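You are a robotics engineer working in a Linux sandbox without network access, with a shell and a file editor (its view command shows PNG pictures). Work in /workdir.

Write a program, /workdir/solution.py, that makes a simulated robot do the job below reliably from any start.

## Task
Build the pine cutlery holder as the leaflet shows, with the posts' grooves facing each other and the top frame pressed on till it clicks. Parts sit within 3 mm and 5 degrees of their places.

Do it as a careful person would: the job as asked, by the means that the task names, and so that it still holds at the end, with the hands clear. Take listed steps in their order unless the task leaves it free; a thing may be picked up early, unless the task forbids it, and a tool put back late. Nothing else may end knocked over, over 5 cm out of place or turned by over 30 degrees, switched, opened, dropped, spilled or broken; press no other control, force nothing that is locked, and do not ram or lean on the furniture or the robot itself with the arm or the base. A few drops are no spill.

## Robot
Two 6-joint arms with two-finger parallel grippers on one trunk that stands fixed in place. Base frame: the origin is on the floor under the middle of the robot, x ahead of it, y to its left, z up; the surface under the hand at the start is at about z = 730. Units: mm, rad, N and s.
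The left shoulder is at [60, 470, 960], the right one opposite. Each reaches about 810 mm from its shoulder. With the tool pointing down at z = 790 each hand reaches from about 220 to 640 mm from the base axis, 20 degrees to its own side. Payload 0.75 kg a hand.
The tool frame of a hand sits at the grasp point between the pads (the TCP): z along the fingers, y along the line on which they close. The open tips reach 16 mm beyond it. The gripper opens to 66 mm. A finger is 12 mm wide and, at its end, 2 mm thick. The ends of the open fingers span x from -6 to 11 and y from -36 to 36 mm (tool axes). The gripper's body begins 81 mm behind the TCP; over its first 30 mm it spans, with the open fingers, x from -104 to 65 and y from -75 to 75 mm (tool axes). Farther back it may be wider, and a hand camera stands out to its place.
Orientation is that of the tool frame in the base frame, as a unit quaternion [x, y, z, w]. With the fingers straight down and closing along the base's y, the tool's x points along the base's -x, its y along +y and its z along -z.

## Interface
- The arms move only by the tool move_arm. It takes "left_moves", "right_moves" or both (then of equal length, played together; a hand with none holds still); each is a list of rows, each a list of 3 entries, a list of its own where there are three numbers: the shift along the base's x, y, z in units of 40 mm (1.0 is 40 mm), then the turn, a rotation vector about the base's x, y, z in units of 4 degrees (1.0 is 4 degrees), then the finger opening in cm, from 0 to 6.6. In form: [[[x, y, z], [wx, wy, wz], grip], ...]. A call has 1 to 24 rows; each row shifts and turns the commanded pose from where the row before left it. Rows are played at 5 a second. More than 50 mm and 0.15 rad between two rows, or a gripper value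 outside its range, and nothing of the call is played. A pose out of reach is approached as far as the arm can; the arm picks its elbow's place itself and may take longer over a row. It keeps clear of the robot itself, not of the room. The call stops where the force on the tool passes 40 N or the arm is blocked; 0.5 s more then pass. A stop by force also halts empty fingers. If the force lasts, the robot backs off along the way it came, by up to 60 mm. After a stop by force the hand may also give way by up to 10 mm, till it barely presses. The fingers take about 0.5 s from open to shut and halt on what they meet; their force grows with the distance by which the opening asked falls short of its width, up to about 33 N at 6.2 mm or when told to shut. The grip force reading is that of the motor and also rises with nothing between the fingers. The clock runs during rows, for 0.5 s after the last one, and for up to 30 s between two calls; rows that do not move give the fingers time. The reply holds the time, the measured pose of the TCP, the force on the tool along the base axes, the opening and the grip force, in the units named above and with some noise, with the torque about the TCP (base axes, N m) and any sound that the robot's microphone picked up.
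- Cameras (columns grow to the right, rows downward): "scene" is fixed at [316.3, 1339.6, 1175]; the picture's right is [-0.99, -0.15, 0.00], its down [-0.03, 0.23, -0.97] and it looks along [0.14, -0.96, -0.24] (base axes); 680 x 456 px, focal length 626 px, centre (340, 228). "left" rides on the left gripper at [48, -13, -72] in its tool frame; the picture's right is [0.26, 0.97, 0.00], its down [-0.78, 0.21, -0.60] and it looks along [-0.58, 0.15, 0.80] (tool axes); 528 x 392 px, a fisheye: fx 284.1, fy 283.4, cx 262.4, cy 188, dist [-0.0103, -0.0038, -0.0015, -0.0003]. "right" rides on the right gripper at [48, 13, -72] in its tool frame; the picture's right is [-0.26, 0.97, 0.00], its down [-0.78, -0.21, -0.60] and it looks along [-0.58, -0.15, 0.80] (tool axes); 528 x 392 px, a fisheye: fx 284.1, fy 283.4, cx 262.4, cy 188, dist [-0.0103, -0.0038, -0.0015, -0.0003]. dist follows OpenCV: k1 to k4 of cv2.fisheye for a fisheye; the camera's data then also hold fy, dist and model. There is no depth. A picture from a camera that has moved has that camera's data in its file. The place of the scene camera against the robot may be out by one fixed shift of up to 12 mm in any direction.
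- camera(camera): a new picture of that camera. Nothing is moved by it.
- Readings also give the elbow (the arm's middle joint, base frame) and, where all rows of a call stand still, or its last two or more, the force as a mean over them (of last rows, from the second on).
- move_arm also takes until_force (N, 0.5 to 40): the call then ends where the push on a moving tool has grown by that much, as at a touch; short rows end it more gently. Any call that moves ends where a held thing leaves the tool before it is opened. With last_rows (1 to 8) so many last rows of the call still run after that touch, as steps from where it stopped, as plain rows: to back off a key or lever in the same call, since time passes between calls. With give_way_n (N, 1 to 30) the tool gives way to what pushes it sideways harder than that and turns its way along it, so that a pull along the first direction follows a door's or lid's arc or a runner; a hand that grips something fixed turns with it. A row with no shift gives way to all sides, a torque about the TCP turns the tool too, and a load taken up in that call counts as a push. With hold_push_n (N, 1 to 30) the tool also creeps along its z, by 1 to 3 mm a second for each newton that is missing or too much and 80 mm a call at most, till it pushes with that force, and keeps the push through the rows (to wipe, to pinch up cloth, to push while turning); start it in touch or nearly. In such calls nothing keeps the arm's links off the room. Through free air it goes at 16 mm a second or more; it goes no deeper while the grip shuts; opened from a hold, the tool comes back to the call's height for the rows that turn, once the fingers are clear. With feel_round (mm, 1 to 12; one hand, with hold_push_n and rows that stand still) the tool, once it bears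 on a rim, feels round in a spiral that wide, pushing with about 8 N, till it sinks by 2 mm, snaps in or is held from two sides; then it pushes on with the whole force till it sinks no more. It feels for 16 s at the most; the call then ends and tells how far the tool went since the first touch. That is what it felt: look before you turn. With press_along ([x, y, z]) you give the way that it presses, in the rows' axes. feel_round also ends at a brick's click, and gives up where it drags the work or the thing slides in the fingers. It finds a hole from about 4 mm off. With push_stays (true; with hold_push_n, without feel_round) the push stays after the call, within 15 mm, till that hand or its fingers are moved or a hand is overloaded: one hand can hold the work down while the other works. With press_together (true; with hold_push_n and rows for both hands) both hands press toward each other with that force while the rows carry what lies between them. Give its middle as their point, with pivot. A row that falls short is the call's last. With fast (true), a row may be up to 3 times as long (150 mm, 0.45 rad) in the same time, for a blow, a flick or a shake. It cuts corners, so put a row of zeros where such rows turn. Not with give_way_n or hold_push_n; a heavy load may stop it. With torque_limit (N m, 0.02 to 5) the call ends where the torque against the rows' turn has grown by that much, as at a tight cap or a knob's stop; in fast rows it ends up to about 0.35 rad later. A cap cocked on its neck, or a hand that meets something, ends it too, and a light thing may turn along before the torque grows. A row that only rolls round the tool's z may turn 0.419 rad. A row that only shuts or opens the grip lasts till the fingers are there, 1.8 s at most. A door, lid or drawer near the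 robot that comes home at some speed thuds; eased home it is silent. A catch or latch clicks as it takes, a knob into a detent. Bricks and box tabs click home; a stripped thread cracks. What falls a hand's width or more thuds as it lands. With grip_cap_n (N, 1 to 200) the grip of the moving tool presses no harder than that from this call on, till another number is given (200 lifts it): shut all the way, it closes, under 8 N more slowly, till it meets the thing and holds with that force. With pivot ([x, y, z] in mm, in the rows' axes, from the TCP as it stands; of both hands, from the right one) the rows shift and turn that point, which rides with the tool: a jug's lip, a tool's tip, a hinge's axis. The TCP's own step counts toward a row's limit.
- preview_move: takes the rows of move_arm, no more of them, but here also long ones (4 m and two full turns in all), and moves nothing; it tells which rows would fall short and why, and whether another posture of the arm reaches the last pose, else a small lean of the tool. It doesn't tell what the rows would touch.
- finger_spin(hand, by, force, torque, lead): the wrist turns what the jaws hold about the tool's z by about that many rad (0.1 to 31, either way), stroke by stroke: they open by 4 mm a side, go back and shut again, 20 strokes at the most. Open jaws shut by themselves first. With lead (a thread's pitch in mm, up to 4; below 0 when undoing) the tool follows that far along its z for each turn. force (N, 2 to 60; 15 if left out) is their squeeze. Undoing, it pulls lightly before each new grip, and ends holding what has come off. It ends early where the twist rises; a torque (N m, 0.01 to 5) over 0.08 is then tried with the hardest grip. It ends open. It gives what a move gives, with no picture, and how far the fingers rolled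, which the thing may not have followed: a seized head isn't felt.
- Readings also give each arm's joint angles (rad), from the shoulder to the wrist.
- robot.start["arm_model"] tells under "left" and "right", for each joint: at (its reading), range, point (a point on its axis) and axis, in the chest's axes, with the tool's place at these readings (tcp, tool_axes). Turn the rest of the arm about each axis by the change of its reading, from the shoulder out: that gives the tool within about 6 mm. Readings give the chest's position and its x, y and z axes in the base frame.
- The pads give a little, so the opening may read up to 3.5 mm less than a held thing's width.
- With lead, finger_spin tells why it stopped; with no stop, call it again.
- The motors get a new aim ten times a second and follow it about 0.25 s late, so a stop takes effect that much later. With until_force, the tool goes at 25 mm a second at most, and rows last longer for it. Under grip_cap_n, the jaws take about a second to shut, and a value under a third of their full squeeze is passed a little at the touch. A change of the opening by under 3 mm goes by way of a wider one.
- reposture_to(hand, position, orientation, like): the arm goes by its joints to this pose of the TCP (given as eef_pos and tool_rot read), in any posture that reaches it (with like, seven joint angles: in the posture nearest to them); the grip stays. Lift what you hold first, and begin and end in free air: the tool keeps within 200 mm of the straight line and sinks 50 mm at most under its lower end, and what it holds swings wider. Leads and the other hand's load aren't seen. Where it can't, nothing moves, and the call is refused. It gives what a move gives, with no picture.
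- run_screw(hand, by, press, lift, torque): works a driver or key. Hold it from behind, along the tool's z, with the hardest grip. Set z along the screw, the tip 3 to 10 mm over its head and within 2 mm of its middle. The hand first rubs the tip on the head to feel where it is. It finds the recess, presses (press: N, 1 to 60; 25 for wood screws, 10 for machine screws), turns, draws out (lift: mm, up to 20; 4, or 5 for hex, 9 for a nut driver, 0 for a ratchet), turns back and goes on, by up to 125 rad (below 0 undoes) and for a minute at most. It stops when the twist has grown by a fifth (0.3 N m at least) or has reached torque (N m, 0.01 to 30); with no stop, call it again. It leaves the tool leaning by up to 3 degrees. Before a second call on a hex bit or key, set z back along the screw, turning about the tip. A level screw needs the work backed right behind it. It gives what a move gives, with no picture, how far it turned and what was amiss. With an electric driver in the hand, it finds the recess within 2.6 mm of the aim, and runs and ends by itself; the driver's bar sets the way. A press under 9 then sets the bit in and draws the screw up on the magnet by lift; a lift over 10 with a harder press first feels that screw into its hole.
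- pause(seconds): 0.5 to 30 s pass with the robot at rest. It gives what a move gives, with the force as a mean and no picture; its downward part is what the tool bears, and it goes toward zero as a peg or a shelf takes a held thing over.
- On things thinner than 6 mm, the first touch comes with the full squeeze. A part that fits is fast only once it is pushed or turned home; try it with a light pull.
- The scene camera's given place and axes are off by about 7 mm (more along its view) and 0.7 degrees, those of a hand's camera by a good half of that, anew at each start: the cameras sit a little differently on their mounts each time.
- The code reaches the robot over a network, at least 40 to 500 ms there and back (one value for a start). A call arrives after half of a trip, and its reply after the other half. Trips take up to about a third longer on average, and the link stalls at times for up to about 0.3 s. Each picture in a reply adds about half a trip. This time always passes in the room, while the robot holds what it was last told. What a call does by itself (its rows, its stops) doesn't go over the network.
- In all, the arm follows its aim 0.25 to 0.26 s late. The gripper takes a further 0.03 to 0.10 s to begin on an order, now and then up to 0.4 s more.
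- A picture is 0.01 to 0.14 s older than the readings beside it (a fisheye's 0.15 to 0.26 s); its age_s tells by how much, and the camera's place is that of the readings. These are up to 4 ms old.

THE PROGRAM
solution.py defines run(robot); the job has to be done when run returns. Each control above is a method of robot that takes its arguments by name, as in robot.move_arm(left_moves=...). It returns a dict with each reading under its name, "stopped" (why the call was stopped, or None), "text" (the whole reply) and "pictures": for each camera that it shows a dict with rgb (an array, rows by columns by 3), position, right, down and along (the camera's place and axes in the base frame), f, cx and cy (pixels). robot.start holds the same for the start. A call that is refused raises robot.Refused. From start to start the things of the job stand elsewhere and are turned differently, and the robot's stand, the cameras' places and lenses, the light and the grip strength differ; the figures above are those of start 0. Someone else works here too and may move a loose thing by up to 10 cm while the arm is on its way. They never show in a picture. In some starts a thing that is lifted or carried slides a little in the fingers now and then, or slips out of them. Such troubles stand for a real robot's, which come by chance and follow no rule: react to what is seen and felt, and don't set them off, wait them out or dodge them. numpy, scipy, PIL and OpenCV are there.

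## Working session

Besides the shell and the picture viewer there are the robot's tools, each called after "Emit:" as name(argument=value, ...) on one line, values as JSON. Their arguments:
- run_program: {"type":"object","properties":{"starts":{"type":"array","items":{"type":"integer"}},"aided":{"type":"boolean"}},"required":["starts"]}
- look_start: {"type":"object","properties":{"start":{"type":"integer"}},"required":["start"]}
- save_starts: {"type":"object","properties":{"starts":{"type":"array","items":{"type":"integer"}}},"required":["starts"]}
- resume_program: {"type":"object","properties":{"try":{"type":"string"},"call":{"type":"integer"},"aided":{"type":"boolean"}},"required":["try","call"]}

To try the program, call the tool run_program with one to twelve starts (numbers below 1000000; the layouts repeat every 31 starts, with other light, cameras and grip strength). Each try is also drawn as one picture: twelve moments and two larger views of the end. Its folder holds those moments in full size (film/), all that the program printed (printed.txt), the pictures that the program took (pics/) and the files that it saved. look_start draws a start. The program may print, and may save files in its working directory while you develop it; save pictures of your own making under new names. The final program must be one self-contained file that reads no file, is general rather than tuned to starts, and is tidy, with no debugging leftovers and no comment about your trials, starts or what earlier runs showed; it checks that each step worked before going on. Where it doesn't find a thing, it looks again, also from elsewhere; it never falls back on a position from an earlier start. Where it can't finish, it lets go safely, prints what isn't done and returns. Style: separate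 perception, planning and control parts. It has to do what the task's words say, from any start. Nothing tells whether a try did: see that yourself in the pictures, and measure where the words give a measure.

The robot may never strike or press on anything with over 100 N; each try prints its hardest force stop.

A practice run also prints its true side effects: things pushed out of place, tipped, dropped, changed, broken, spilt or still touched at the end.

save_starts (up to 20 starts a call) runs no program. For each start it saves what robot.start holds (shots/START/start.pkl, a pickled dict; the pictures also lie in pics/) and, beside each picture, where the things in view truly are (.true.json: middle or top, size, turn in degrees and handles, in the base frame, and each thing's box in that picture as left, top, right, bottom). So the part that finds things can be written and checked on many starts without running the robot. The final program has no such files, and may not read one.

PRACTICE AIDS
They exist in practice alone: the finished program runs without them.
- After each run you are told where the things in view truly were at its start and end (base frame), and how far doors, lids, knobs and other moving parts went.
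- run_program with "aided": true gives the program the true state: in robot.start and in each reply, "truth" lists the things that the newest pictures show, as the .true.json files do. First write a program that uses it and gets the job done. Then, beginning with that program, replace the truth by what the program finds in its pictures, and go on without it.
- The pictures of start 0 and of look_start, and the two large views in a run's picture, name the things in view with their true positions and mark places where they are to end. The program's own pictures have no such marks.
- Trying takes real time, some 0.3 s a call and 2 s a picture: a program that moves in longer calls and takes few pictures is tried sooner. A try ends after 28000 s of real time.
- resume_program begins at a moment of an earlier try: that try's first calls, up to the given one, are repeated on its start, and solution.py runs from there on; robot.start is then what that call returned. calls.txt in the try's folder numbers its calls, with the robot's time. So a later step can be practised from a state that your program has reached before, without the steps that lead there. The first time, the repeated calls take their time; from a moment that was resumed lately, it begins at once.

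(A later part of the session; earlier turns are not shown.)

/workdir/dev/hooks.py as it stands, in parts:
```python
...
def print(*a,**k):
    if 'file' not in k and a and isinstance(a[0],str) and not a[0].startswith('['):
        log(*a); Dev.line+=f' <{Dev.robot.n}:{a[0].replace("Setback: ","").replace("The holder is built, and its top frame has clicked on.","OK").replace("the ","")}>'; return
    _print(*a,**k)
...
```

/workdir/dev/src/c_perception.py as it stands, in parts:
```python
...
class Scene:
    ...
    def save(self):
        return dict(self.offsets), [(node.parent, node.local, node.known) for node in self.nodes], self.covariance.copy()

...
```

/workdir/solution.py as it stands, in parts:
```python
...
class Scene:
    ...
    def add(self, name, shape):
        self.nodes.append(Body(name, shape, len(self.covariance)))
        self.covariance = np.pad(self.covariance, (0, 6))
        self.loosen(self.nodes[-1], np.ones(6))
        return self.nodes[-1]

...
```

Emit:
run_program(starts=[372,374,376,378,380,383,385,386,388,389,390,392])

```text
start 372: the program ran to its end; ended at 761 s after 493 calls; force stops 0; side effects: none; picture: runs/049_start372/film.png
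truly, at the start (base frame, mm): pine base middle [480.0, 100.0, 740.0], turned 98.0 degrees; corner post middle [395.0, 462.0, 793.0], turned 0.0 degrees; corner post middle [394.0, 396.0, 793.0], turned -90.0 degrees; corner post middle [394.0, 330.0, 793.0], turned 180.0 degrees; corner post middle [393.0, 264.0, 793.0], turned 0.0 degrees; wide panel middle [477.0, 362.0, 782.0], turned 90.0 degrees; wide panel middle [562.0, 361.0, 782.0], turned 90.0 degrees; narrow panel middle [370.0, -128.0, 782.0], turned -86.0 degrees; narrow panel middle [455.0, -122.0, 782.0], turned -86.0 degrees; narrow panel middle [539.0, -117.0, 782.0], turned -86.0 degrees; top frame middle [369.0, -272.0, 752.0], turned -107.0 degrees; post board middle [479.0, 362.0, 743.0], turned -90.0 degrees; panel board middle [459.0, -197.0, 743.0], turned -86.0 degrees
truly, at the end (base frame, mm): pine base middle [401.0, 25.0, 740.0], turned 178.0 degrees; corner post middle [337.0, -10.0, 791.0], turned -2.0 degrees; corner post middle [340.0, 64.0, 791.0], turned -92.0 degrees; corner post middle [464.0, 60.0, 791.0], turned 178.0 degrees; corner post middle [462.0, -14.0, 791.0], turned 88.0 degrees; wide panel middle [401.0, 60.0, 794.0], turned 178.0 degrees; wide panel middle [399.0, -9.0, 794.0], turned -2.0 degrees; narrow panel middle [339.0, 27.0, 794.0], turned -92.0 degrees; narrow panel middle [463.0, 22.0, 794.0], turned -93.0 degrees; narrow panel middle [400.0, 26.0, 794.0], turned -92.0 degrees; top frame middle [401.0, 25.0, 852.0], turned -2.0 degrees; post board middle [479.0, 362.0, 743.0], turned -90.0 degrees
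truly, parts that move: kettle lid turns from 0 (shut) to 82 (open) degrees: -0 at the start, -0 to -0 on the way, -0 at the end
Setback: the right arm's move ended early: stopped in row 21 (right hand): the held thing left the tool; the commanded pose is now the measured one.
The holder is built, and its top frame has clicked on.

start 374: the program ran to its end; ended at 709 s after 420 calls; force stops 0; side effects: none; picture: runs/049_start374/film.png
truly, at the start (base frame, mm): pine base middle [428.0, -59.0, 740.0], turned -43.0 degrees; corner post middle [308.0, 301.0, 793.0], turned 1.0 degrees; corner post middle [309.0, 235.0, 793.0], turned -89.0 degrees; corner post middle [309.0, 169.0, 793.0], turned -179.0 degrees; corner post middle [310.0, 103.0, 793.0], turned 1.0 degrees; wide panel middle [391.0, 202.0, 782.0], turned 91.0 degrees; wide panel middle [476.0, 203.0, 782.0], turned 91.0 degrees; narrow panel middle [320.0, -265.0, 782.0], turned -90.0 degrees; narrow panel middle [405.0, -265.0, 782.0], turned -90.0 degrees; narrow panel middle [490.0, -265.0, 782.0], turned -90.0 degrees; top frame middle [436.0, -494.0, 751.0], turned 67.0 degrees; panel board middle [405.0, -340.0, 743.0], turned -90.0 degrees; cup middle [664.0, -217.0, 767.0], turned -86.0 degrees; post board middle [394.0, 202.0, 743.0], turned -89.0 degrees; saucer middle [663.0, -200.0, 741.0], turned -90.0 degrees; silver sachet middle [637.0, -52.0, 733.0]
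truly, at the end (base frame, mm): pine base middle [339.0, -15.0, 740.0], turned -9.0 degrees; corner post middle [271.0, -42.0, 791.0], turned -9.0 degrees; corner post middle [283.0, 32.0, 791.0], turned -99.0 degrees; corner post middle [405.0, 12.0, 791.0], turned 171.0 degrees; corner post middle [394.0, -61.0, 791.0], turned 81.0 degrees; wide panel middle [343.0, 20.0, 794.0], turned 171.0 degrees; wide panel middle [333.0, -49.0, 794.0], turned -9.0 degrees; narrow panel middle [399.0, -25.0, 794.0], turned -99.0 degrees; narrow panel middle [277.0, -6.0, 794.0], turned -99.0 degrees; narrow panel middle [338.0, -16.0, 794.0], turned -99.0 degrees; top frame middle [339.0, -15.0, 852.0], turned 171.0 degrees; panel board middle [405.0, -340.0, 743.0], turned -90.0 degrees
truly, parts that move: kettle lid turns from 0 (shut) to 82 (open) degrees: -0 at the start, -0 to -0 on the way, -0 at the end
The holder is built, and its top frame has clicked on.

start 376: the program ran to its end; ended at 665 s after 455 calls; force stops 0; side effects: none; picture: runs/049_start376/film.png
truly, at the start (base frame, mm): pine base middle [307.0, 54.0, 740.0], turned -152.0 degrees; corner post middle [232.0, 415.0, 793.0], turned -3.0 degrees; corner post middle [230.0, 349.0, 793.0], turned -93.0 degrees; corner post middle [227.0, 283.0, 793.0], turned 177.0 degrees; corner post middle [224.0, 218.0, 793.0], turned -3.0 degrees; wide panel middle [310.0, 312.0, 782.0], turned 87.0 degrees; wide panel middle [395.0, 308.0, 782.0], turned 87.0 degrees; narrow panel middle [217.0, -151.0, 782.0], turned -94.0 degrees; narrow panel middle [302.0, -157.0, 782.0], turned -94.0 degrees; narrow panel middle [386.0, -162.0, 782.0], turned -94.0 degrees; top frame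 middle [353.0, -370.0, 752.0], turned -171.0 degrees; panel board middle [297.0, -232.0, 743.0], turned -94.0 degrees; post board middle [313.0, 312.0, 743.0], turned -93.0 degrees; cup middle [564.0, -117.0, 767.0], turned -86.0 degrees; saucer middle [563.0, -100.0, 741.0], turned -90.0 degrees; silver sachet middle [537.0, 48.0, 733.0]
truly, at the end (base frame, mm): pine base middle [308.0, -2.0, 740.0], turned -177.0 degrees; corner post middle [244.0, 32.0, 791.0], turned -87.0 degrees; corner post middle [368.0, 38.0, 791.0], turned -176.0 degrees; corner post middle [372.0, -35.0, 791.0], turned 94.0 degrees; corner post middle [248.0, -42.0, 792.0], turned 3.0 degrees; wide panel middle [309.0, -37.0, 794.0], turned 3.0 degrees; wide panel middle [306.0, 33.0, 794.0], turned -177.0 degrees; narrow panel middle [370.0, 1.0, 794.0], turned -87.0 degrees; narrow panel middle [246.0, -5.0, 794.0], turned -87.0 degrees; narrow panel middle [307.0, -4.0, 794.0], turned -87.0 degrees; top frame middle [308.0, -2.0, 852.0], turned -177.0 degrees; post board middle [313.0, 312.0, 743.0], turned -93.0 degrees; panel board middle [297.0, -232.0, 743.0], turned -94.0 degrees
truly, parts that move: kettle lid turns from 0 (shut) to 82 (open) degrees: -0 at the start, -0 to -0 on the way, -0 at the end; kettle switch turns from 0 (shut) to 14 (open) degrees: 0 at the start, 0 to 0 on the way, 0 at the end
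The holder is built, and its top frame has clicked on.

start 378: the program ran to its end; ended at 849 s after 515 calls; force stops 0; side effects: none; picture: runs/049_start378/film.png
truly, at the start (base frame, mm): pine base middle [522.0, -74.0, 740.0], turned 10.0 degrees; corner post middle [367.0, 274.0, 793.0], turned -1.0 degrees; corner post middle [365.0, 208.0, 793.0], turned -91.0 degrees; corner post middle [364.0, 142.0, 793.0], turned 179.0 degrees; corner post middle [362.0, 76.0, 793.0], turned -1.0 degrees; wide panel middle [447.0, 172.0, 782.0], turned 89.0 degrees; wide panel middle [532.0, 170.0, 782.0], turned 89.0 degrees; narrow panel middle [354.0, -316.0, 782.0], turned -84.0 degrees; narrow panel middle [439.0, -307.0, 782.0], turned -84.0 degrees; narrow panel middle [523.0, -297.0, 782.0], turned -84.0 degrees; top frame middle [411.0, -493.0, 752.0], turned -131.0 degrees; panel board middle [447.0, -381.0, 743.0], turned -84.0 degrees; post board middle [449.0, 172.0, 743.0], turned -91.0 degrees; cup middle [714.0, -267.0, 767.0], turned -86.0 degrees; saucer middle [713.0, -250.0, 741.0], turned -90.0 degrees; kettle lid middle [840.0, -455.0, 924.0], turned to -0.0 degrees (shut 0.0, open 82.0)
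truly, at the end (base frame, mm): pine base middle [394.0, -51.0, 740.0], turned 167.0 degrees; corner post middle [325.0, -73.0, 791.0], turned -13.0 degrees; corner post middle [446.0, -101.0, 791.0], turned 78.0 degrees; corner post middle [342.0, -1.0, 791.0], turned -103.0 degrees; corner post middle [463.0, -29.0, 791.0], turned 167.0 degrees; wide panel middle [385.0, -85.0, 794.0], turned -13.0 degrees; wide panel middle [401.0, -17.0, 794.0], turned 167.0 degrees; narrow panel middle [333.0, -37.0, 794.0], turned -103.0 degrees; narrow panel middle [454.0, -65.0, 794.0], turned -103.0 degrees; narrow panel middle [393.0, -53.0, 794.0], turned -103.0 degrees; top frame middle [394.0, -51.0, 852.0], turned -13.0 degrees; panel board middle [447.0, -381.0, 743.0], turned -84.0 degrees
truly, parts that move: kettle lid turns from 0 (shut) to 82 (open) degrees: -0 at the start, -0 to -0 on the way, -0 at the end
The holder is built, and its top frame has clicked on.

start 380: the program ran to its end; ended at 1072 s after 597 calls; force stops 0; side effects: none; picture: runs/049_start380/film.png
truly, at the start (base frame, mm): pine base middle [532.0, -41.0, 740.0], turned 3.0 degrees; corner post middle [427.0, 349.0, 793.0], turned 1.0 degrees; corner post middle [428.0, 283.0, 793.0], turned -89.0 degrees; corner post middle [429.0, 217.0, 793.0], turned -179.0 degrees; corner post middle [430.0, 151.0, 793.0], turned 1.0 degrees; wide panel middle [511.0, 250.0, 782.0], turned 91.0 degrees; wide panel middle [596.0, 252.0, 782.0], turned 91.0 degrees; narrow panel middle [420.0, -215.0, 782.0], turned -90.0 degrees; narrow panel middle [505.0, -215.0, 782.0], turned -90.0 degrees; narrow panel middle [590.0, -215.0, 782.0], turned -90.0 degrees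; top frame middle [581.0, -331.0, 752.0], turned 17.0 degrees; panel board middle [505.0, -290.0, 743.0], turned -90.0 degrees; post board middle [514.0, 250.0, 743.0], turned -89.0 degrees
truly, at the end (base frame, mm): pine base middle [439.0, -46.0, 740.0], turned -80.0 degrees; corner post middle [391.0, 9.0, 791.0], turned -80.0 degrees; corner post middle [464.0, 22.0, 791.0], turned -170.0 degrees; corner post middle [486.0, -100.0, 791.0], turned 100.0 degrees; corner post middle [413.0, -114.0, 791.0], turned 10.0 degrees; wide panel middle [404.0, -52.0, 794.0], turned -80.0 degrees; wide panel middle [473.0, -40.0, 794.0], turned 100.0 degrees; narrow panel middle [428.0, 15.0, 794.0], turned 10.0 degrees; narrow panel middle [449.0, -107.0, 794.0], turned -170.0 degrees; narrow panel middle [437.0, -46.0, 794.0], turned -170.0 degrees; top frame middle [439.0, -46.0, 852.0], turned 100.0 degrees
truly, parts that move: kettle lid turns from 0 (shut) to 82 (open) degrees: -0 at the start, -0 to -0 on the way, -0 at the end; kettle switch turns from 0 (shut) to 14 (open) degrees: 0 at the start, 0 to 0 on the way, 0 at the end
The holder is built, and its top frame has clicked on.

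start 383: the program ran to its end; ended at 846 s after 444 calls; force stops 0; side effects: none; picture: runs/049_start383/film.png
truly, at the start (base frame, mm): pine base middle [379.0, 22.0, 740.0], turned 129.0 degrees; corner post middle [224.0, 390.0, 793.0], turned 0.0 degrees; corner post middle [224.0, 324.0, 793.0], turned -90.0 degrees; corner post middle [223.0, 258.0, 793.0], turned 180.0 degrees; corner post middle [223.0, 192.0, 793.0], turned 0.0 degrees; wide panel middle [306.0, 289.0, 782.0], turned 90.0 degrees; wide panel middle [391.0, 288.0, 782.0], turned 90.0 degrees; narrow panel middle [219.0, -164.0, 782.0], turned -93.0 degrees; narrow panel middle [304.0, -169.0, 782.0], turned -93.0 degrees; narrow panel middle [388.0, -173.0, 782.0], turned -93.0 degrees; top frame middle [359.0, -309.0, 752.0], turned -111.0 degrees; panel board middle [300.0, -243.0, 743.0], turned -93.0 degrees; post board middle [309.0, 289.0, 743.0], turned -90.0 degrees; cup middle [564.0, -117.0, 767.0], turned -86.0 degrees; saucer middle [563.0, -100.0, 741.0], turned -90.0 degrees; silver sachet middle [537.0, 48.0, 733.0]
truly, at the end (base frame, mm): pine base middle [305.0, 3.0, 740.0], turned 127.0 degrees; corner post middle [238.0, 29.0, 791.0], turned -53.0 degrees; corner post middle [297.0, 74.0, 791.0], turned -143.0 degrees; corner post middle [373.0, -24.0, 791.0], turned 127.0 degrees; corner post middle [314.0, -69.0, 791.0], turned 37.0 degrees; wide panel middle [333.0, 23.0, 794.0], turned 127.0 degrees; wide panel middle [278.0, -19.0, 794.0], turned -53.0 degrees; narrow panel middle [305.0, 1.0, 794.0], turned -142.0 degrees; narrow panel middle [344.0, -46.0, 794.0], turned -142.0 degrees; narrow panel middle [268.0, 52.0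, 794.0], turned -143.0 degrees; top frame middle [305.0, 3.0, 852.0], turned -53.0 degrees; post board middle [309.0, 289.0, 743.0], turned -90.0 degrees; panel board middle [300.0, -243.0, 743.0], turned -93.0 degrees
truly, parts that move: kettle lid turns from 0 (shut) to 82 (open) degrees: -0 at the start, -0 to -0 on the way, -0 at the end; kettle switch turns from 0 (shut) to 14 (open) degrees: 0 at the start, 0 to 0 on the way, 0 at the end
The holder is built, and its top frame has clicked on.

start 385: the program ran to its end; ended at 871 s after 499 calls; force stops 0; side effects: none; picture: runs/049_start385/film.png
truly, at the start (base frame, mm): pine base middle [497.0, -101.0, 740.0], turned -37.0 degrees; corner post middle [436.0, 269.0, 793.0], turned -4.0 degrees; corner post middle [431.0, 203.0, 793.0], turned -94.0 degrees; corner post middle [426.0, 137.0, 793.0], turned 176.0 degrees; corner post middle [421.0, 71.0, 793.0], turned -4.0 degrees; wide panel middle [511.0, 163.0, 782.0], turned 86.0 degrees; wide panel middle [595.0, 157.0, 782.0], turned 86.0 degrees; narrow panel middle [378.0, -300.0, 782.0], turned -97.0 degrees; narrow panel middle [462.0, -311.0, 782.0], turned -97.0 degrees; narrow panel middle [546.0, -322.0, 782.0], turned -97.0 degrees; top frame middle [382.0, -487.0, 752.0], turned -84.0 degrees; panel board middle [453.0, -385.0, 743.0], turned -97.0 degrees; post board middle [513.0, 163.0, 743.0], turned -94.0 degrees; cup middle [714.0, -267.0, 767.0], turned -86.0 degrees; saucer middle [713.0, -250.0, 741.0], turned -90.0 degrees; kettle lid middle [840.0, -455.0, 924.0], turned to -0.0 degrees (shut 0.0, open 82.0)
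truly, at the end (base frame, mm): pine base middle [357.0, -69.0, 740.0], turned 84.0 degrees; corner post middle [326.0, -4.0, 791.0], turned -96.0 degrees; corner post middle [313.0, -128.0, 791.0], turned -6.0 degrees; corner post middle [400.0, -11.0, 791.0], turned 174.0 degrees; corner post middle [387.0, -135.0, 791.0], turned 84.0 degrees; wide panel middle [322.0, -67.0, 794.0], turned -96.0 degrees; wide panel middle [391.0, -73.0, 794.0], turned 84.0 degrees; narrow panel middle [350.0, -131.0, 794.0], turned 175.0 degrees; narrow panel middle [362.0, -8.0, 794.0], turned 175.0 degrees; narrow panel middle [355.0, -70.0, 794.0], turned 174.0 degrees; top frame middle [357.0, -69.0, 852.0], turned -96.0 degrees; panel board middle [453.0, -385.0, 743.0], turned -97.0 degrees
truly, parts that move: kettle lid turns from 0 (shut) to 82 (open) degrees: -0 at the start, -0 to -0 on the way, -0 at the end; kettle switch turns from 0 (shut) to 14 (open) degrees: 0 at the start, 0 to 0 on the way, 0 at the end
The holder is built, and its top frame has clicked on.

start 386: the program ran to its end; ended at 813 s after 506 calls; force stops 0; side effects: none; picture: runs/049_start386/film.png
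truly, at the start (base frame, mm): pine base middle [523.0, 66.0, 740.0], turned -173.0 degrees; corner post middle [357.0, 433.0, 793.0], turned -1.0 degrees; corner post middle [356.0, 367.0, 793.0], turned -91.0 degrees; corner post middle [354.0, 301.0, 793.0], turned 179.0 degrees; corner post middle [353.0, 235.0, 793.0], turned -1.0 degrees; wide panel middle [438.0, 331.0, 782.0], turned 89.0 degrees; wide panel middle [523.0, 329.0, 782.0], turned 89.0 degrees; narrow panel middle [362.0, -113.0, 782.0], turned -82.0 degrees; narrow panel middle [446.0, -101.0, 782.0], turned -82.0 degrees; narrow panel middle [531.0, -89.0, 782.0], turned -82.0 degrees; top frame middle [418.0, -268.0, 752.0], turned -162.0 degrees; post board middle [440.0, 331.0, 743.0], turned -91.0 degrees; panel board middle [457.0, -175.0, 743.0], turned -82.0 degrees; cup middle [714.0, -67.0, 767.0], turned -86.0 degrees
truly, at the end (base frame, mm): pine base middle [386.0, 53.0, 740.0], turned 174.0 degrees; corner post middle [328.0, 97.0, 791.0], turned -96.0 degrees; corner post middle [451.0, 84.0, 791.0], turned 174.0 degrees; corner post middle [444.0, 10.0, 791.0], turned 84.0 degrees; corner post middle [320.0, 23.0, 791.0], turned -6.0 degrees; wide panel middle [389.0, 88.0, 794.0], turned 174.0 degrees; wide panel middle [382.0, 19.0, 794.0], turned -6.0 degrees; narrow panel middle [447.0, 48.0, 794.0], turned -96.0 degrees; narrow panel middle [324.0, 60.0, 794.0], turned 84.0 degrees; narrow panel middle [386.0, 51.0, 794.0], turned -95.0 degrees; top frame middle [386.0, 53.0, 852.0], turned 174.0 degrees; post board middle [440.0, 331.0, 743.0], turned -91.0 degrees
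truly, parts that move: kettle switch turns from 0 (shut) to 14 (open) degrees: 0 at the start, 0 to 0 on the way, 0 at the end; kettle lid turns from 0 (shut) to 82 (open) degrees: -0 at the start, -0 to -0 on the way, -0 at the end
The holder is built, and its top frame has clicked on.

start 388: the program ran to its end; ended at 809 s after 493 calls; force stops 0; side effects: none; picture: runs/049_start388/film.png
truly, at the start (base frame, mm): pine base middle [523.0, -130.0, 740.0], turned 171.0 degrees; corner post middle [452.0, 257.0, 793.0], turned -16.0 degrees; corner post middle [434.0, 194.0, 793.0], turned -106.0 degrees; corner post middle [416.0, 131.0, 793.0], turned 164.0 degrees; corner post middle [397.0, 67.0, 793.0], turned -16.0 degrees; wide panel middle [504.0, 138.0, 782.0], turned 74.0 degrees; wide panel middle [585.0, 115.0, 782.0], turned 74.0 degrees; narrow panel middle [372.0, -318.0, 782.0], turned -94.0 degrees; narrow panel middle [456.0, -324.0, 782.0], turned -94.0 degrees; narrow panel middle [541.0, -329.0, 782.0], turned -94.0 degrees; top frame middle [470.0, -507.0, 752.0], turned 40.0 degrees; panel board middle [452.0, -399.0, 743.0], turned -94.0 degrees; post board middle [506.0, 138.0, 743.0], turned -106.0 degrees
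truly, at the end (base frame, mm): pine base middle [370.0, -71.0, 740.0], turned -102.0 degrees; corner post middle [394.0, -140.0, 791.0], turned 78.0 degrees; corner post middle [419.0, -18.0, 791.0], turned 168.0 degrees; corner post middle [321.0, -125.0, 791.0], turned -12.0 degrees; corner post middle [347.0, -3.0, 791.0], turned -102.0 degrees; wide panel middle [336.0, -64.0, 794.0], turned -102.0 degrees; wide panel middle [404.0, -79.0, 794.0], turned 78.0 degrees; narrow panel middle [357.0, -132.0, 794.0], turned 168.0 degrees; narrow panel middle [383.0, -11.0, 794.0], turned 168.0 degrees; narrow panel middle [369.0, -72.0, 794.0], turned 168.0 degrees; top frame middle [370.0, -71.0, 852.0], turned 78.0 degrees; panel board middle [452.0, -399.0, 743.0], turned -94.0 degrees
truly, parts that move: kettle lid turns from 0 (shut) to 82 (open) degrees: -0 at the start, -0 to -0 on the way, -0 at the end; kettle switch turns from 0 (shut) to 14 (open) degrees: 0 at the start, 0 to 0 on the way, 0 at the end
Setback: no arm can fit the wide panel.
The holder is built, and its top frame has clicked on.

start 389: the program ran to its end; ended at 1227 s after 624 calls; force stops 0; side effects: none; picture: runs/049_start389/film.png
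truly, at the start (base frame, mm): pine base middle [562.0, 65.0, 740.0], turned 37.0 degrees; corner post middle [435.0, 430.0, 793.0], turned 4.0 degrees; corner post middle [440.0, 364.0, 793.0], turned -86.0 degrees; corner post middle [445.0, 298.0, 793.0], turned -176.0 degrees; corner post middle [450.0, 232.0, 793.0], turned 4.0 degrees; wide panel middle [524.0, 336.0, 782.0], turned 94.0 degrees; wide panel middle [609.0, 342.0, 782.0], turned 94.0 degrees; narrow panel middle [420.0, -115.0, 782.0], turned -90.0 degrees; narrow panel middle [505.0, -115.0, 782.0], turned -90.0 degrees; narrow panel middle [590.0, -115.0, 782.0], turned -90.0 degrees; top frame middle [572.0, -254.0, 752.0], turned -54.0 degrees; panel board middle [505.0, -190.0, 743.0], turned -90.0 degrees; post board middle [527.0, 336.0, 743.0], turned -86.0 degrees
truly, at the end (base frame, mm): pine base middle [458.0, 25.0, 740.0], turned -180.0 degrees; corner post middle [520.0, -12.0, 792.0], turned 90.0 degrees; corner post middle [396.0, -12.0, 791.0], turned 0.0 degrees; corner post middle [396.0, 62.0, 791.0], turned -90.0 degrees; corner post middle [520.0, 62.0, 792.0], turned -180.0 degrees; wide panel middle [458.0, -9.0, 794.0], turned 0.0 degrees; wide panel middle [459.0, 60.0, 794.0], turned -180.0 degrees; narrow panel middle [520.0, 26.0, 794.0], turned 90.0 degrees; narrow panel middle [396.0, 25.0, 794.0], turned -90.0 degrees; narrow panel middle [459.0, 24.0, 794.0], turned -90.0 degrees; top frame middle [458.0, 25.0, 852.0], turned 0.0 degrees
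truly, parts that move: kettle lid turns from 0 (shut) to 82 (open) degrees: -0 at the start, -0 to -0 on the way, -0 at the end
The holder is built, and its top frame has clicked on.

start 390: the program ran to its end; ended at 737 s after 440 calls; force stops 0; side effects: none; picture: runs/049_start390/film.png
truly, at the start (base frame, mm): pine base middle [413.0, 41.0, 740.0], turned 25.0 degrees; corner post middle [276.0, 391.0, 793.0], turned 3.0 degrees; corner post middle [279.0, 325.0, 793.0], turned -87.0 degrees; corner post middle [282.0, 259.0, 793.0], turned -177.0 degrees; corner post middle [285.0, 193.0, 793.0], turned 3.0 degrees; wide panel middle [363.0, 295.0, 782.0], turned 93.0 degrees; wide panel middle [448.0, 299.0, 782.0], turned 93.0 degrees; narrow panel middle [273.0, -176.0, 782.0], turned -87.0 degrees; narrow panel middle [358.0, -172.0, 782.0], turned -87.0 degrees; narrow panel middle [443.0, -168.0, 782.0], turned -87.0 degrees; top frame middle [310.0, -302.0, 752.0], turned -22.0 degrees; post board middle [365.0, 295.0, 743.0], turned -87.0 degrees; panel board middle [361.0, -247.0, 743.0], turned -87.0 degrees; cup middle [614.0, -117.0, 767.0], turned -86.0 degrees; cutlery holder leaflet middle [759.0, 210.0, 863.0], turned -90.0 degrees; saucer middle [613.0, -100.0, 741.0], turned -90.0 degrees
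truly, at the end (base frame, mm): pine base middle [334.0, 17.0, 740.0], turned 10.0 degrees; corner post middle [267.0, 43.0, 792.0], turned -80.0 degrees; corner post middle [389.0, 63.0, 791.0], turned -170.0 degrees; corner post middle [401.0, -10.0, 791.0], turned 100.0 degrees; corner post middle [279.0, -30.0, 791.0], turned 9.0 degrees; wide panel middle [328.0, 50.0, 794.0], turned -171.0 degrees; wide panel middle [339.0, -18.0, 794.0], turned 9.0 degrees; narrow panel middle [395.0, 26.0, 794.0], turned 100.0 degrees; narrow panel middle [273.0, 6.0, 794.0], turned -80.0 degrees; narrow panel middle [333.0, 15.0, 794.0], turned -80.0 degrees; top frame middle [334.0, 17.0, 852.0], turned 9.0 degrees; post board middle [365.0, 295.0, 743.0], turned -87.0 degrees; panel board middle [361.0, -247.0, 743.0], turned -87.0 degrees
truly, parts that move: kettle lid turns from 0 (shut) to 82 (open) degrees: -0 at the start, -0 to -0 on the way, -0 at the end
The holder is built, and its top frame has clicked on.

start 392: the program ran to its end; ended at 727 s after 433 calls; force stops 0; side effects: none; picture: runs/049_start392/film.png
truly, at the start (base frame, mm): pine base middle [365.0, 34.0, 740.0], turned 172.0 degrees; corner post middle [283.0, 457.0, 793.0], turned -18.0 degrees; corner post middle [263.0, 395.0, 793.0], turned -108.0 degrees; corner post middle [243.0, 332.0, 793.0], turned 162.0 degrees; corner post middle [222.0, 269.0, 793.0], turned -18.0 degrees; wide panel middle [331.0, 337.0, 782.0], turned 72.0 degrees; wide panel middle [412.0, 311.0, 782.0], turned 72.0 degrees; narrow panel middle [223.0, -128.0, 782.0], turned -91.0 degrees; narrow panel middle [308.0, -130.0, 782.0], turned -91.0 degrees; narrow panel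 middle [393.0, -131.0, 782.0], turned -91.0 degrees; top frame middle [275.0, -299.0, 752.0], turned 166.0 degrees; panel board middle [307.0, -205.0, 743.0], turned -91.0 degrees; cup middle [564.0, -67.0, 767.0], turned -86.0 degrees; post board middle [333.0, 336.0, 743.0], turned -108.0 degrees; saucer middle [563.0, -50.0, 741.0], turned -90.0 degrees; cutlery holder leaflet middle [708.0, 269.0, 863.0], turned -89.0 degrees
truly, at the end (base frame, mm): pine base middle [361.0, 36.0, 740.0], turned 171.0 degrees; corner post middle [294.0, 9.0, 791.0], turned -9.0 degrees; corner post middle [428.0, 64.0, 791.0], turned 171.0 degrees; corner post middle [416.0, -10.0, 791.0], turned 81.0 degrees; corner post middle [305.0, 83.0, 791.0], turned -99.0 degrees; wide panel middle [365.0, 71.0, 794.0], turned 171.0 degrees; wide panel middle [355.0, 2.0, 794.0], turned -9.0 degrees; narrow panel middle [422.0, 27.0, 794.0], turned -99.0 degrees; narrow panel middle [299.0, 45.0, 794.0], turned -99.0 degrees; narrow panel middle [360.0, 36.0, 794.0], turned 81.0 degrees; top frame middle [361.0, 36.0, 852.0], turned -9.0 degrees; post board middle [333.0, 336.0, 743.0], turned -108.0 degrees; panel board middle [307.0, -204.0, 743.0], turned -91.0 degrees
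truly, parts that move: kettle lid turns from 0 (shut) to 82 (open) degrees: -0 at the start, -0 to -0 on the way, -0 at the end
The holder is built, and its top frame has clicked on.
```

```bash
cd /workdir; ls runs/049_start372; cat > /tmp/ends.py <<'EOF'
import numpy as np
# true end states: base; 4 posts; 2 wide; 3 narrow; frame  (x, y, z, turn)
E={372:"401 25 740 178;337 -10 791 -2;340 64 791 -92;464 60 791 178;462 -14 791 88;401 60 794 178;399 -9 794 -2;339 27 794 -92;463 22 794 -93;400 26 794 -92;401 25 852 -2",
374:"339 -15 740 -9;271 -42 791 -9;283 32 791 -99;405 12 791 171;394 -61 791 81;343 20 794 171;333 -49 794 -9;399 -25 794 -99;277 -6 794 -99;338 -16 794 -99;339 -15 852 171",
376:"308 -2 740 -177;244 32 791 -87;368 38 791 -176;372 -35 791 94;248 -42 792 3;309 -37 794 3;306 33 794 -177;370 1 794 -87;246 -5 794 -87;307 -4 794 -87;308 -2 852 -177",
378:"394 -51 740 167;325 -73 791 -13;446 -101 791 78;342 -1 791 -103;463 -29 791 167;385 -85 794 -13;401 -17 794 167;333 -37 794 -103;454 -65 794 -103;393 -53 794 -103;394 -51 852 -13",
380:"439 -46 740 -80;391 9 791 -80;464 22 791 -170;486 -100 791 100;413 -114 791 10;404 -52 794 -80;473 -40 794 100;428 15 794 10;449 -107 794 -170;437 -46 794 -170;439 -46 852 100",
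383:"305 3 740 127;238 29 791 -53;297 74 791 -143;373 -24 791 127;314 -69 791 37;333 23 794 127;278 -19 794 -53;305 1 794 -142;344 -46 794 -142;268 52 794 -143;305 3 852 -53",
385:"357 -69 740 84;326 -4 791 -96;313 -128 791 -6;400 -11 791 174;387 -135 791 84;322 -67 794 -96;391 -73 794 84;350 -131 794 175;362 -8 794 175;355 -70 794 174;357 -69 852 -96",
386:"386 53 740 174;328 97 791 -96;451 84 791 174;444 10 791 84;320 23 791 -6;389 88 794 174;382 19 794 -6;447 48 794 -96;324 60 794 84;386 51 794 -95;386 53 852 174",
388:"370 -71 740 -102;394 -140 791 78;419 -18 791 168;321 -125 791 -12;347 -3 791 -102;336 -64 794 -102;404 -79 794 78;357 -132 794 168;383 -11 794 168;369 -72 794 168;370 -71 852 78",
389:"458 25 740 -180;520 -12 792 90;396 -12 791 0;396 62 791 -90;520 62 792 -180;458 -9 794 0;459 60 794 -180;520 26 794 90;396 25 794 -90;459 24 794 -90;458 25 852 0",
390:"334 17 740 10;267 43 792 -80;389 63 791 -170;401 -10 791 100;279 -30 791 9;328 50 794 -171;339 -18 794 9;395 26 794 100;273 6 794 -80;333 15 794 -80;334 17 852 9",
392:"361 36 740 171;294 9 791 -9;428 64 791 171;416 -10 791 81;305 83 791 -99;365 71 794 171;355 2 794 -9;422 27 794 -99;299 45 794 -99;360 36 794 81;361 36 852 -9"}
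post=[(-62,-37,791.5,0,360),(62,-37,791.5,90,360),(62,37,791.5,180,360),(-62,37,791.5,270,360)]
wide=[(0,-34.5,793.75,0,360),(0,34.5,793.75,180,360)]; narrow=[(x,0,793.75,90,180) for x in(-62,0,62)]
for s,t in E.items():
    a=np.array([r.split() for r in t.split(';')],float); b=a[0]; d=[];g=[];used=set()
    for r,opts in zip(a[1:],[post]*4+[wide]*2+[narrow]*3+[[(0,0,852,0,180)]]):
        z=((r[0]-b[0])+1j*(r[1]-b[1]))*np.exp(-1j*np.radians(b[3])); o=min(opts,key=lambda o:abs(z-o[0]-1j*o[1])); used.add(o)
        d.append(np.hypot(abs(z-o[0]-1j*o[1]),r[2]-o[2])); g.append(abs((r[3]-b[3]-o[3]+o[4]/2)%o[4]-o[4]/2))
    print(s,'places filled',len(used),'worst mm %.1f'%max(d),'worst deg %.0f'%max(g))
EOF
python /tmp/ends.py; md5sum solution.py; grep -n -B3 -A3 -i "left the tool" runs/049_start372/calls.txt | head -20
```

```text
calls.txt
film
film.png
pics
printed.txt
solution.py
372 places filled 10 worst mm 1.4 worst deg 1
374 places filled 10 worst mm 1.7 worst deg 0
376 places filled 10 worst mm 2.2 worst deg 1
378 places filled 10 worst mm 2.2 worst deg 1
380 places filled 10 worst mm 2.0 worst deg 0
383 places filled 10 worst mm 2.0 worst deg 1
385 places filled 10 worst mm 2.2 worst deg 1
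386 places filled 10 worst mm 2.0 worst deg 1
388 places filled 10 worst mm 1.4 worst deg 0
389 places filled 10 worst mm 1.4 worst deg 0
390 places filled 10 worst mm 2.2 worst deg 1
392 places filled 10 worst mm 1.7 worst deg 0
06072ae21f3fa597c4a643e72386524e  solution.py
```

View /workdir/runs/049_start372/film.png

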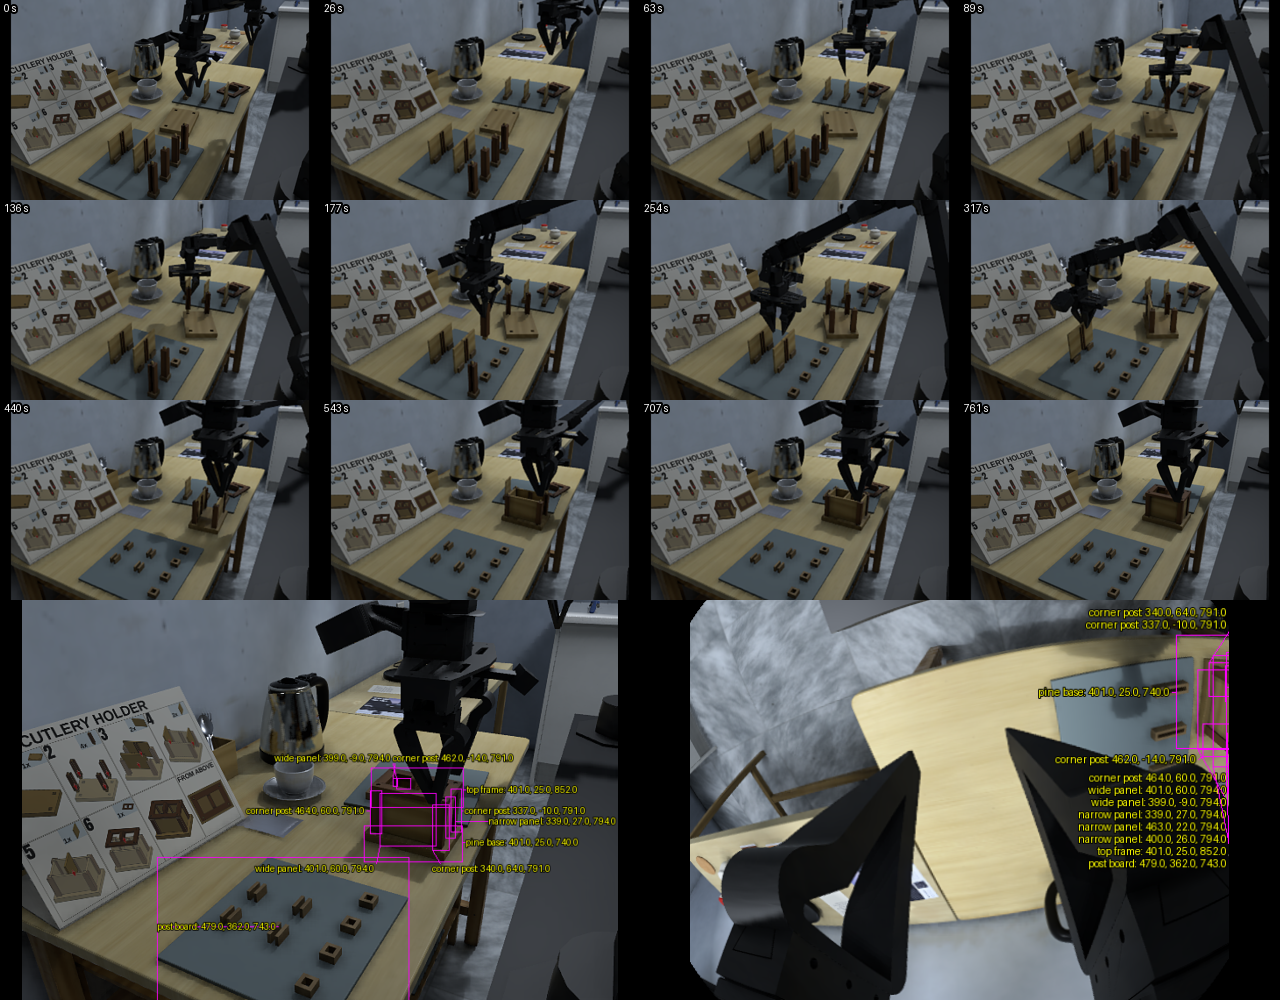

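```bash
cd /workdir/runs/049_start372; ls pics | grep -v json | tail -42 | tr '\n' ' '; echo; awk '$4=="camera"{c++} {print $0, c}' calls.txt | tail -75 | awk '{printf "%s:%s:%s%s  ", $1,$2,substr($4,1,1),$5}'; echo; ls pics | grep left | grep -v json | tail -8
```

```text
424_right.png 427_right.png 429_right.png 431_right.png 433_right.png 437_right.png 442_right.png 444_right.png 447_right.png 450_right.png 452_right.png 454_right.png 456_right.png 458_right.png 460_right.png 462_right.png 464_right.png 466_right.png 468_right.png 470_right.png 472_right.png 474_right.png 479_right.png 485_right.png 487_right.png 490_right.png 498_left.png 502_right.png 505_right.png 509_left.png 513_right.png 515_right.png 518_right.png 520_right.png 523_right.png 525_right.png 527_right.png 529_right.png 531_right.png 534_right.png 536_right.png 540_right.png 
419:624.2:m173  420:624.3:c174  421:626.0:m174  422:626.1:c175  423:628.2:m175  424:628.3:c176  425:630.4:m176  426:630.5:c177  427:632.0:m177  428:632.1:c178  429:633.4:m178  430:634.4:m178  431:636.5:m178  432:636.6:c179  433:638.0:m179  434:643.4:m179  435:648.8:m179  436:651.0:m179  437:652.9:m179  438:653.0:c180  439:656.1:m180  440:656.2:c181  441:657.5:m181  442:659.5:m181  443:659.5:c182  444:664.4:m182  445:665.9:m182  446:671.3:m182  447:674.3:m182  448:677.0:m182  449:678.0:m182  450:678.1:c183  451:681.4:m183  452:685.0:m183  453:686.1:m183  454:686.2:c184  455:689.9:m184  456:690.7:m184  457:690.7:c185  458:694.9:m185  459:699.7:m185  460:700.5:m185  461:700.5:c186  462:707.2:m186  463:711.8:m186  464:711.9:c187  465:715.4:m187  466:715.5:c188  467:716.6:m188  468:718.8:m188  469:718.9:c189  470:724.1:m189  471:724.1:c190  472:729.7:m190  473:731.1:m190  474:731.2:c191  475:735.1:m191  476:735.1:c192  477:737.7:m192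  478:737.8:c193  479:741.8:m193  480:741.8:c194  481:744.2:m194  482:744.3:c195  483:745.6:m195  484:745.7:c196  485:747.0:m196  486:747.0:c197  487:748.4:m197  488:749.3:m197  489:751.7:m197  490:751.8:c198  491:753.6:m198  492:759.1:m198  493:760.8:m198  
382_left.png
385_left.png
387_left.png
389_left.png
391_left.png
395_left.png
498_left.png
509_left.png
```

```bash
cd /workdir; python - <<'EOF'
from PIL import Image, ImageDraw
names=['487_right','490_right','505_right','513_right','518_right','540_right']
out=Image.new('RGB',(3*422,2*314))
for k,n in enumerate(names):
    im=Image.open(f'runs/049_start372/pics/{n}.png').convert('RGB').resize((422,314)); ImageDraw.Draw(im).text((30,4),n,fill='red'); out.paste(im,(422*(k%3),314*(k//3)))
out.save('view/slip372.png')
EOF
```

```text
(no output)
```

View /workdir/view/slip372.png

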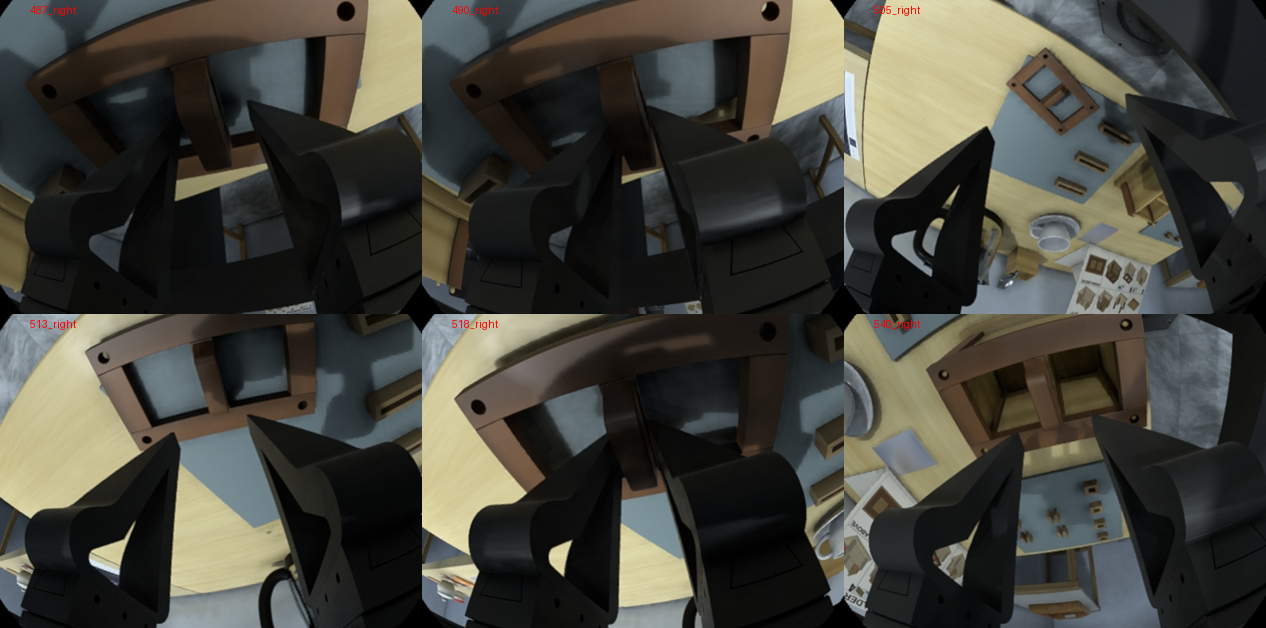

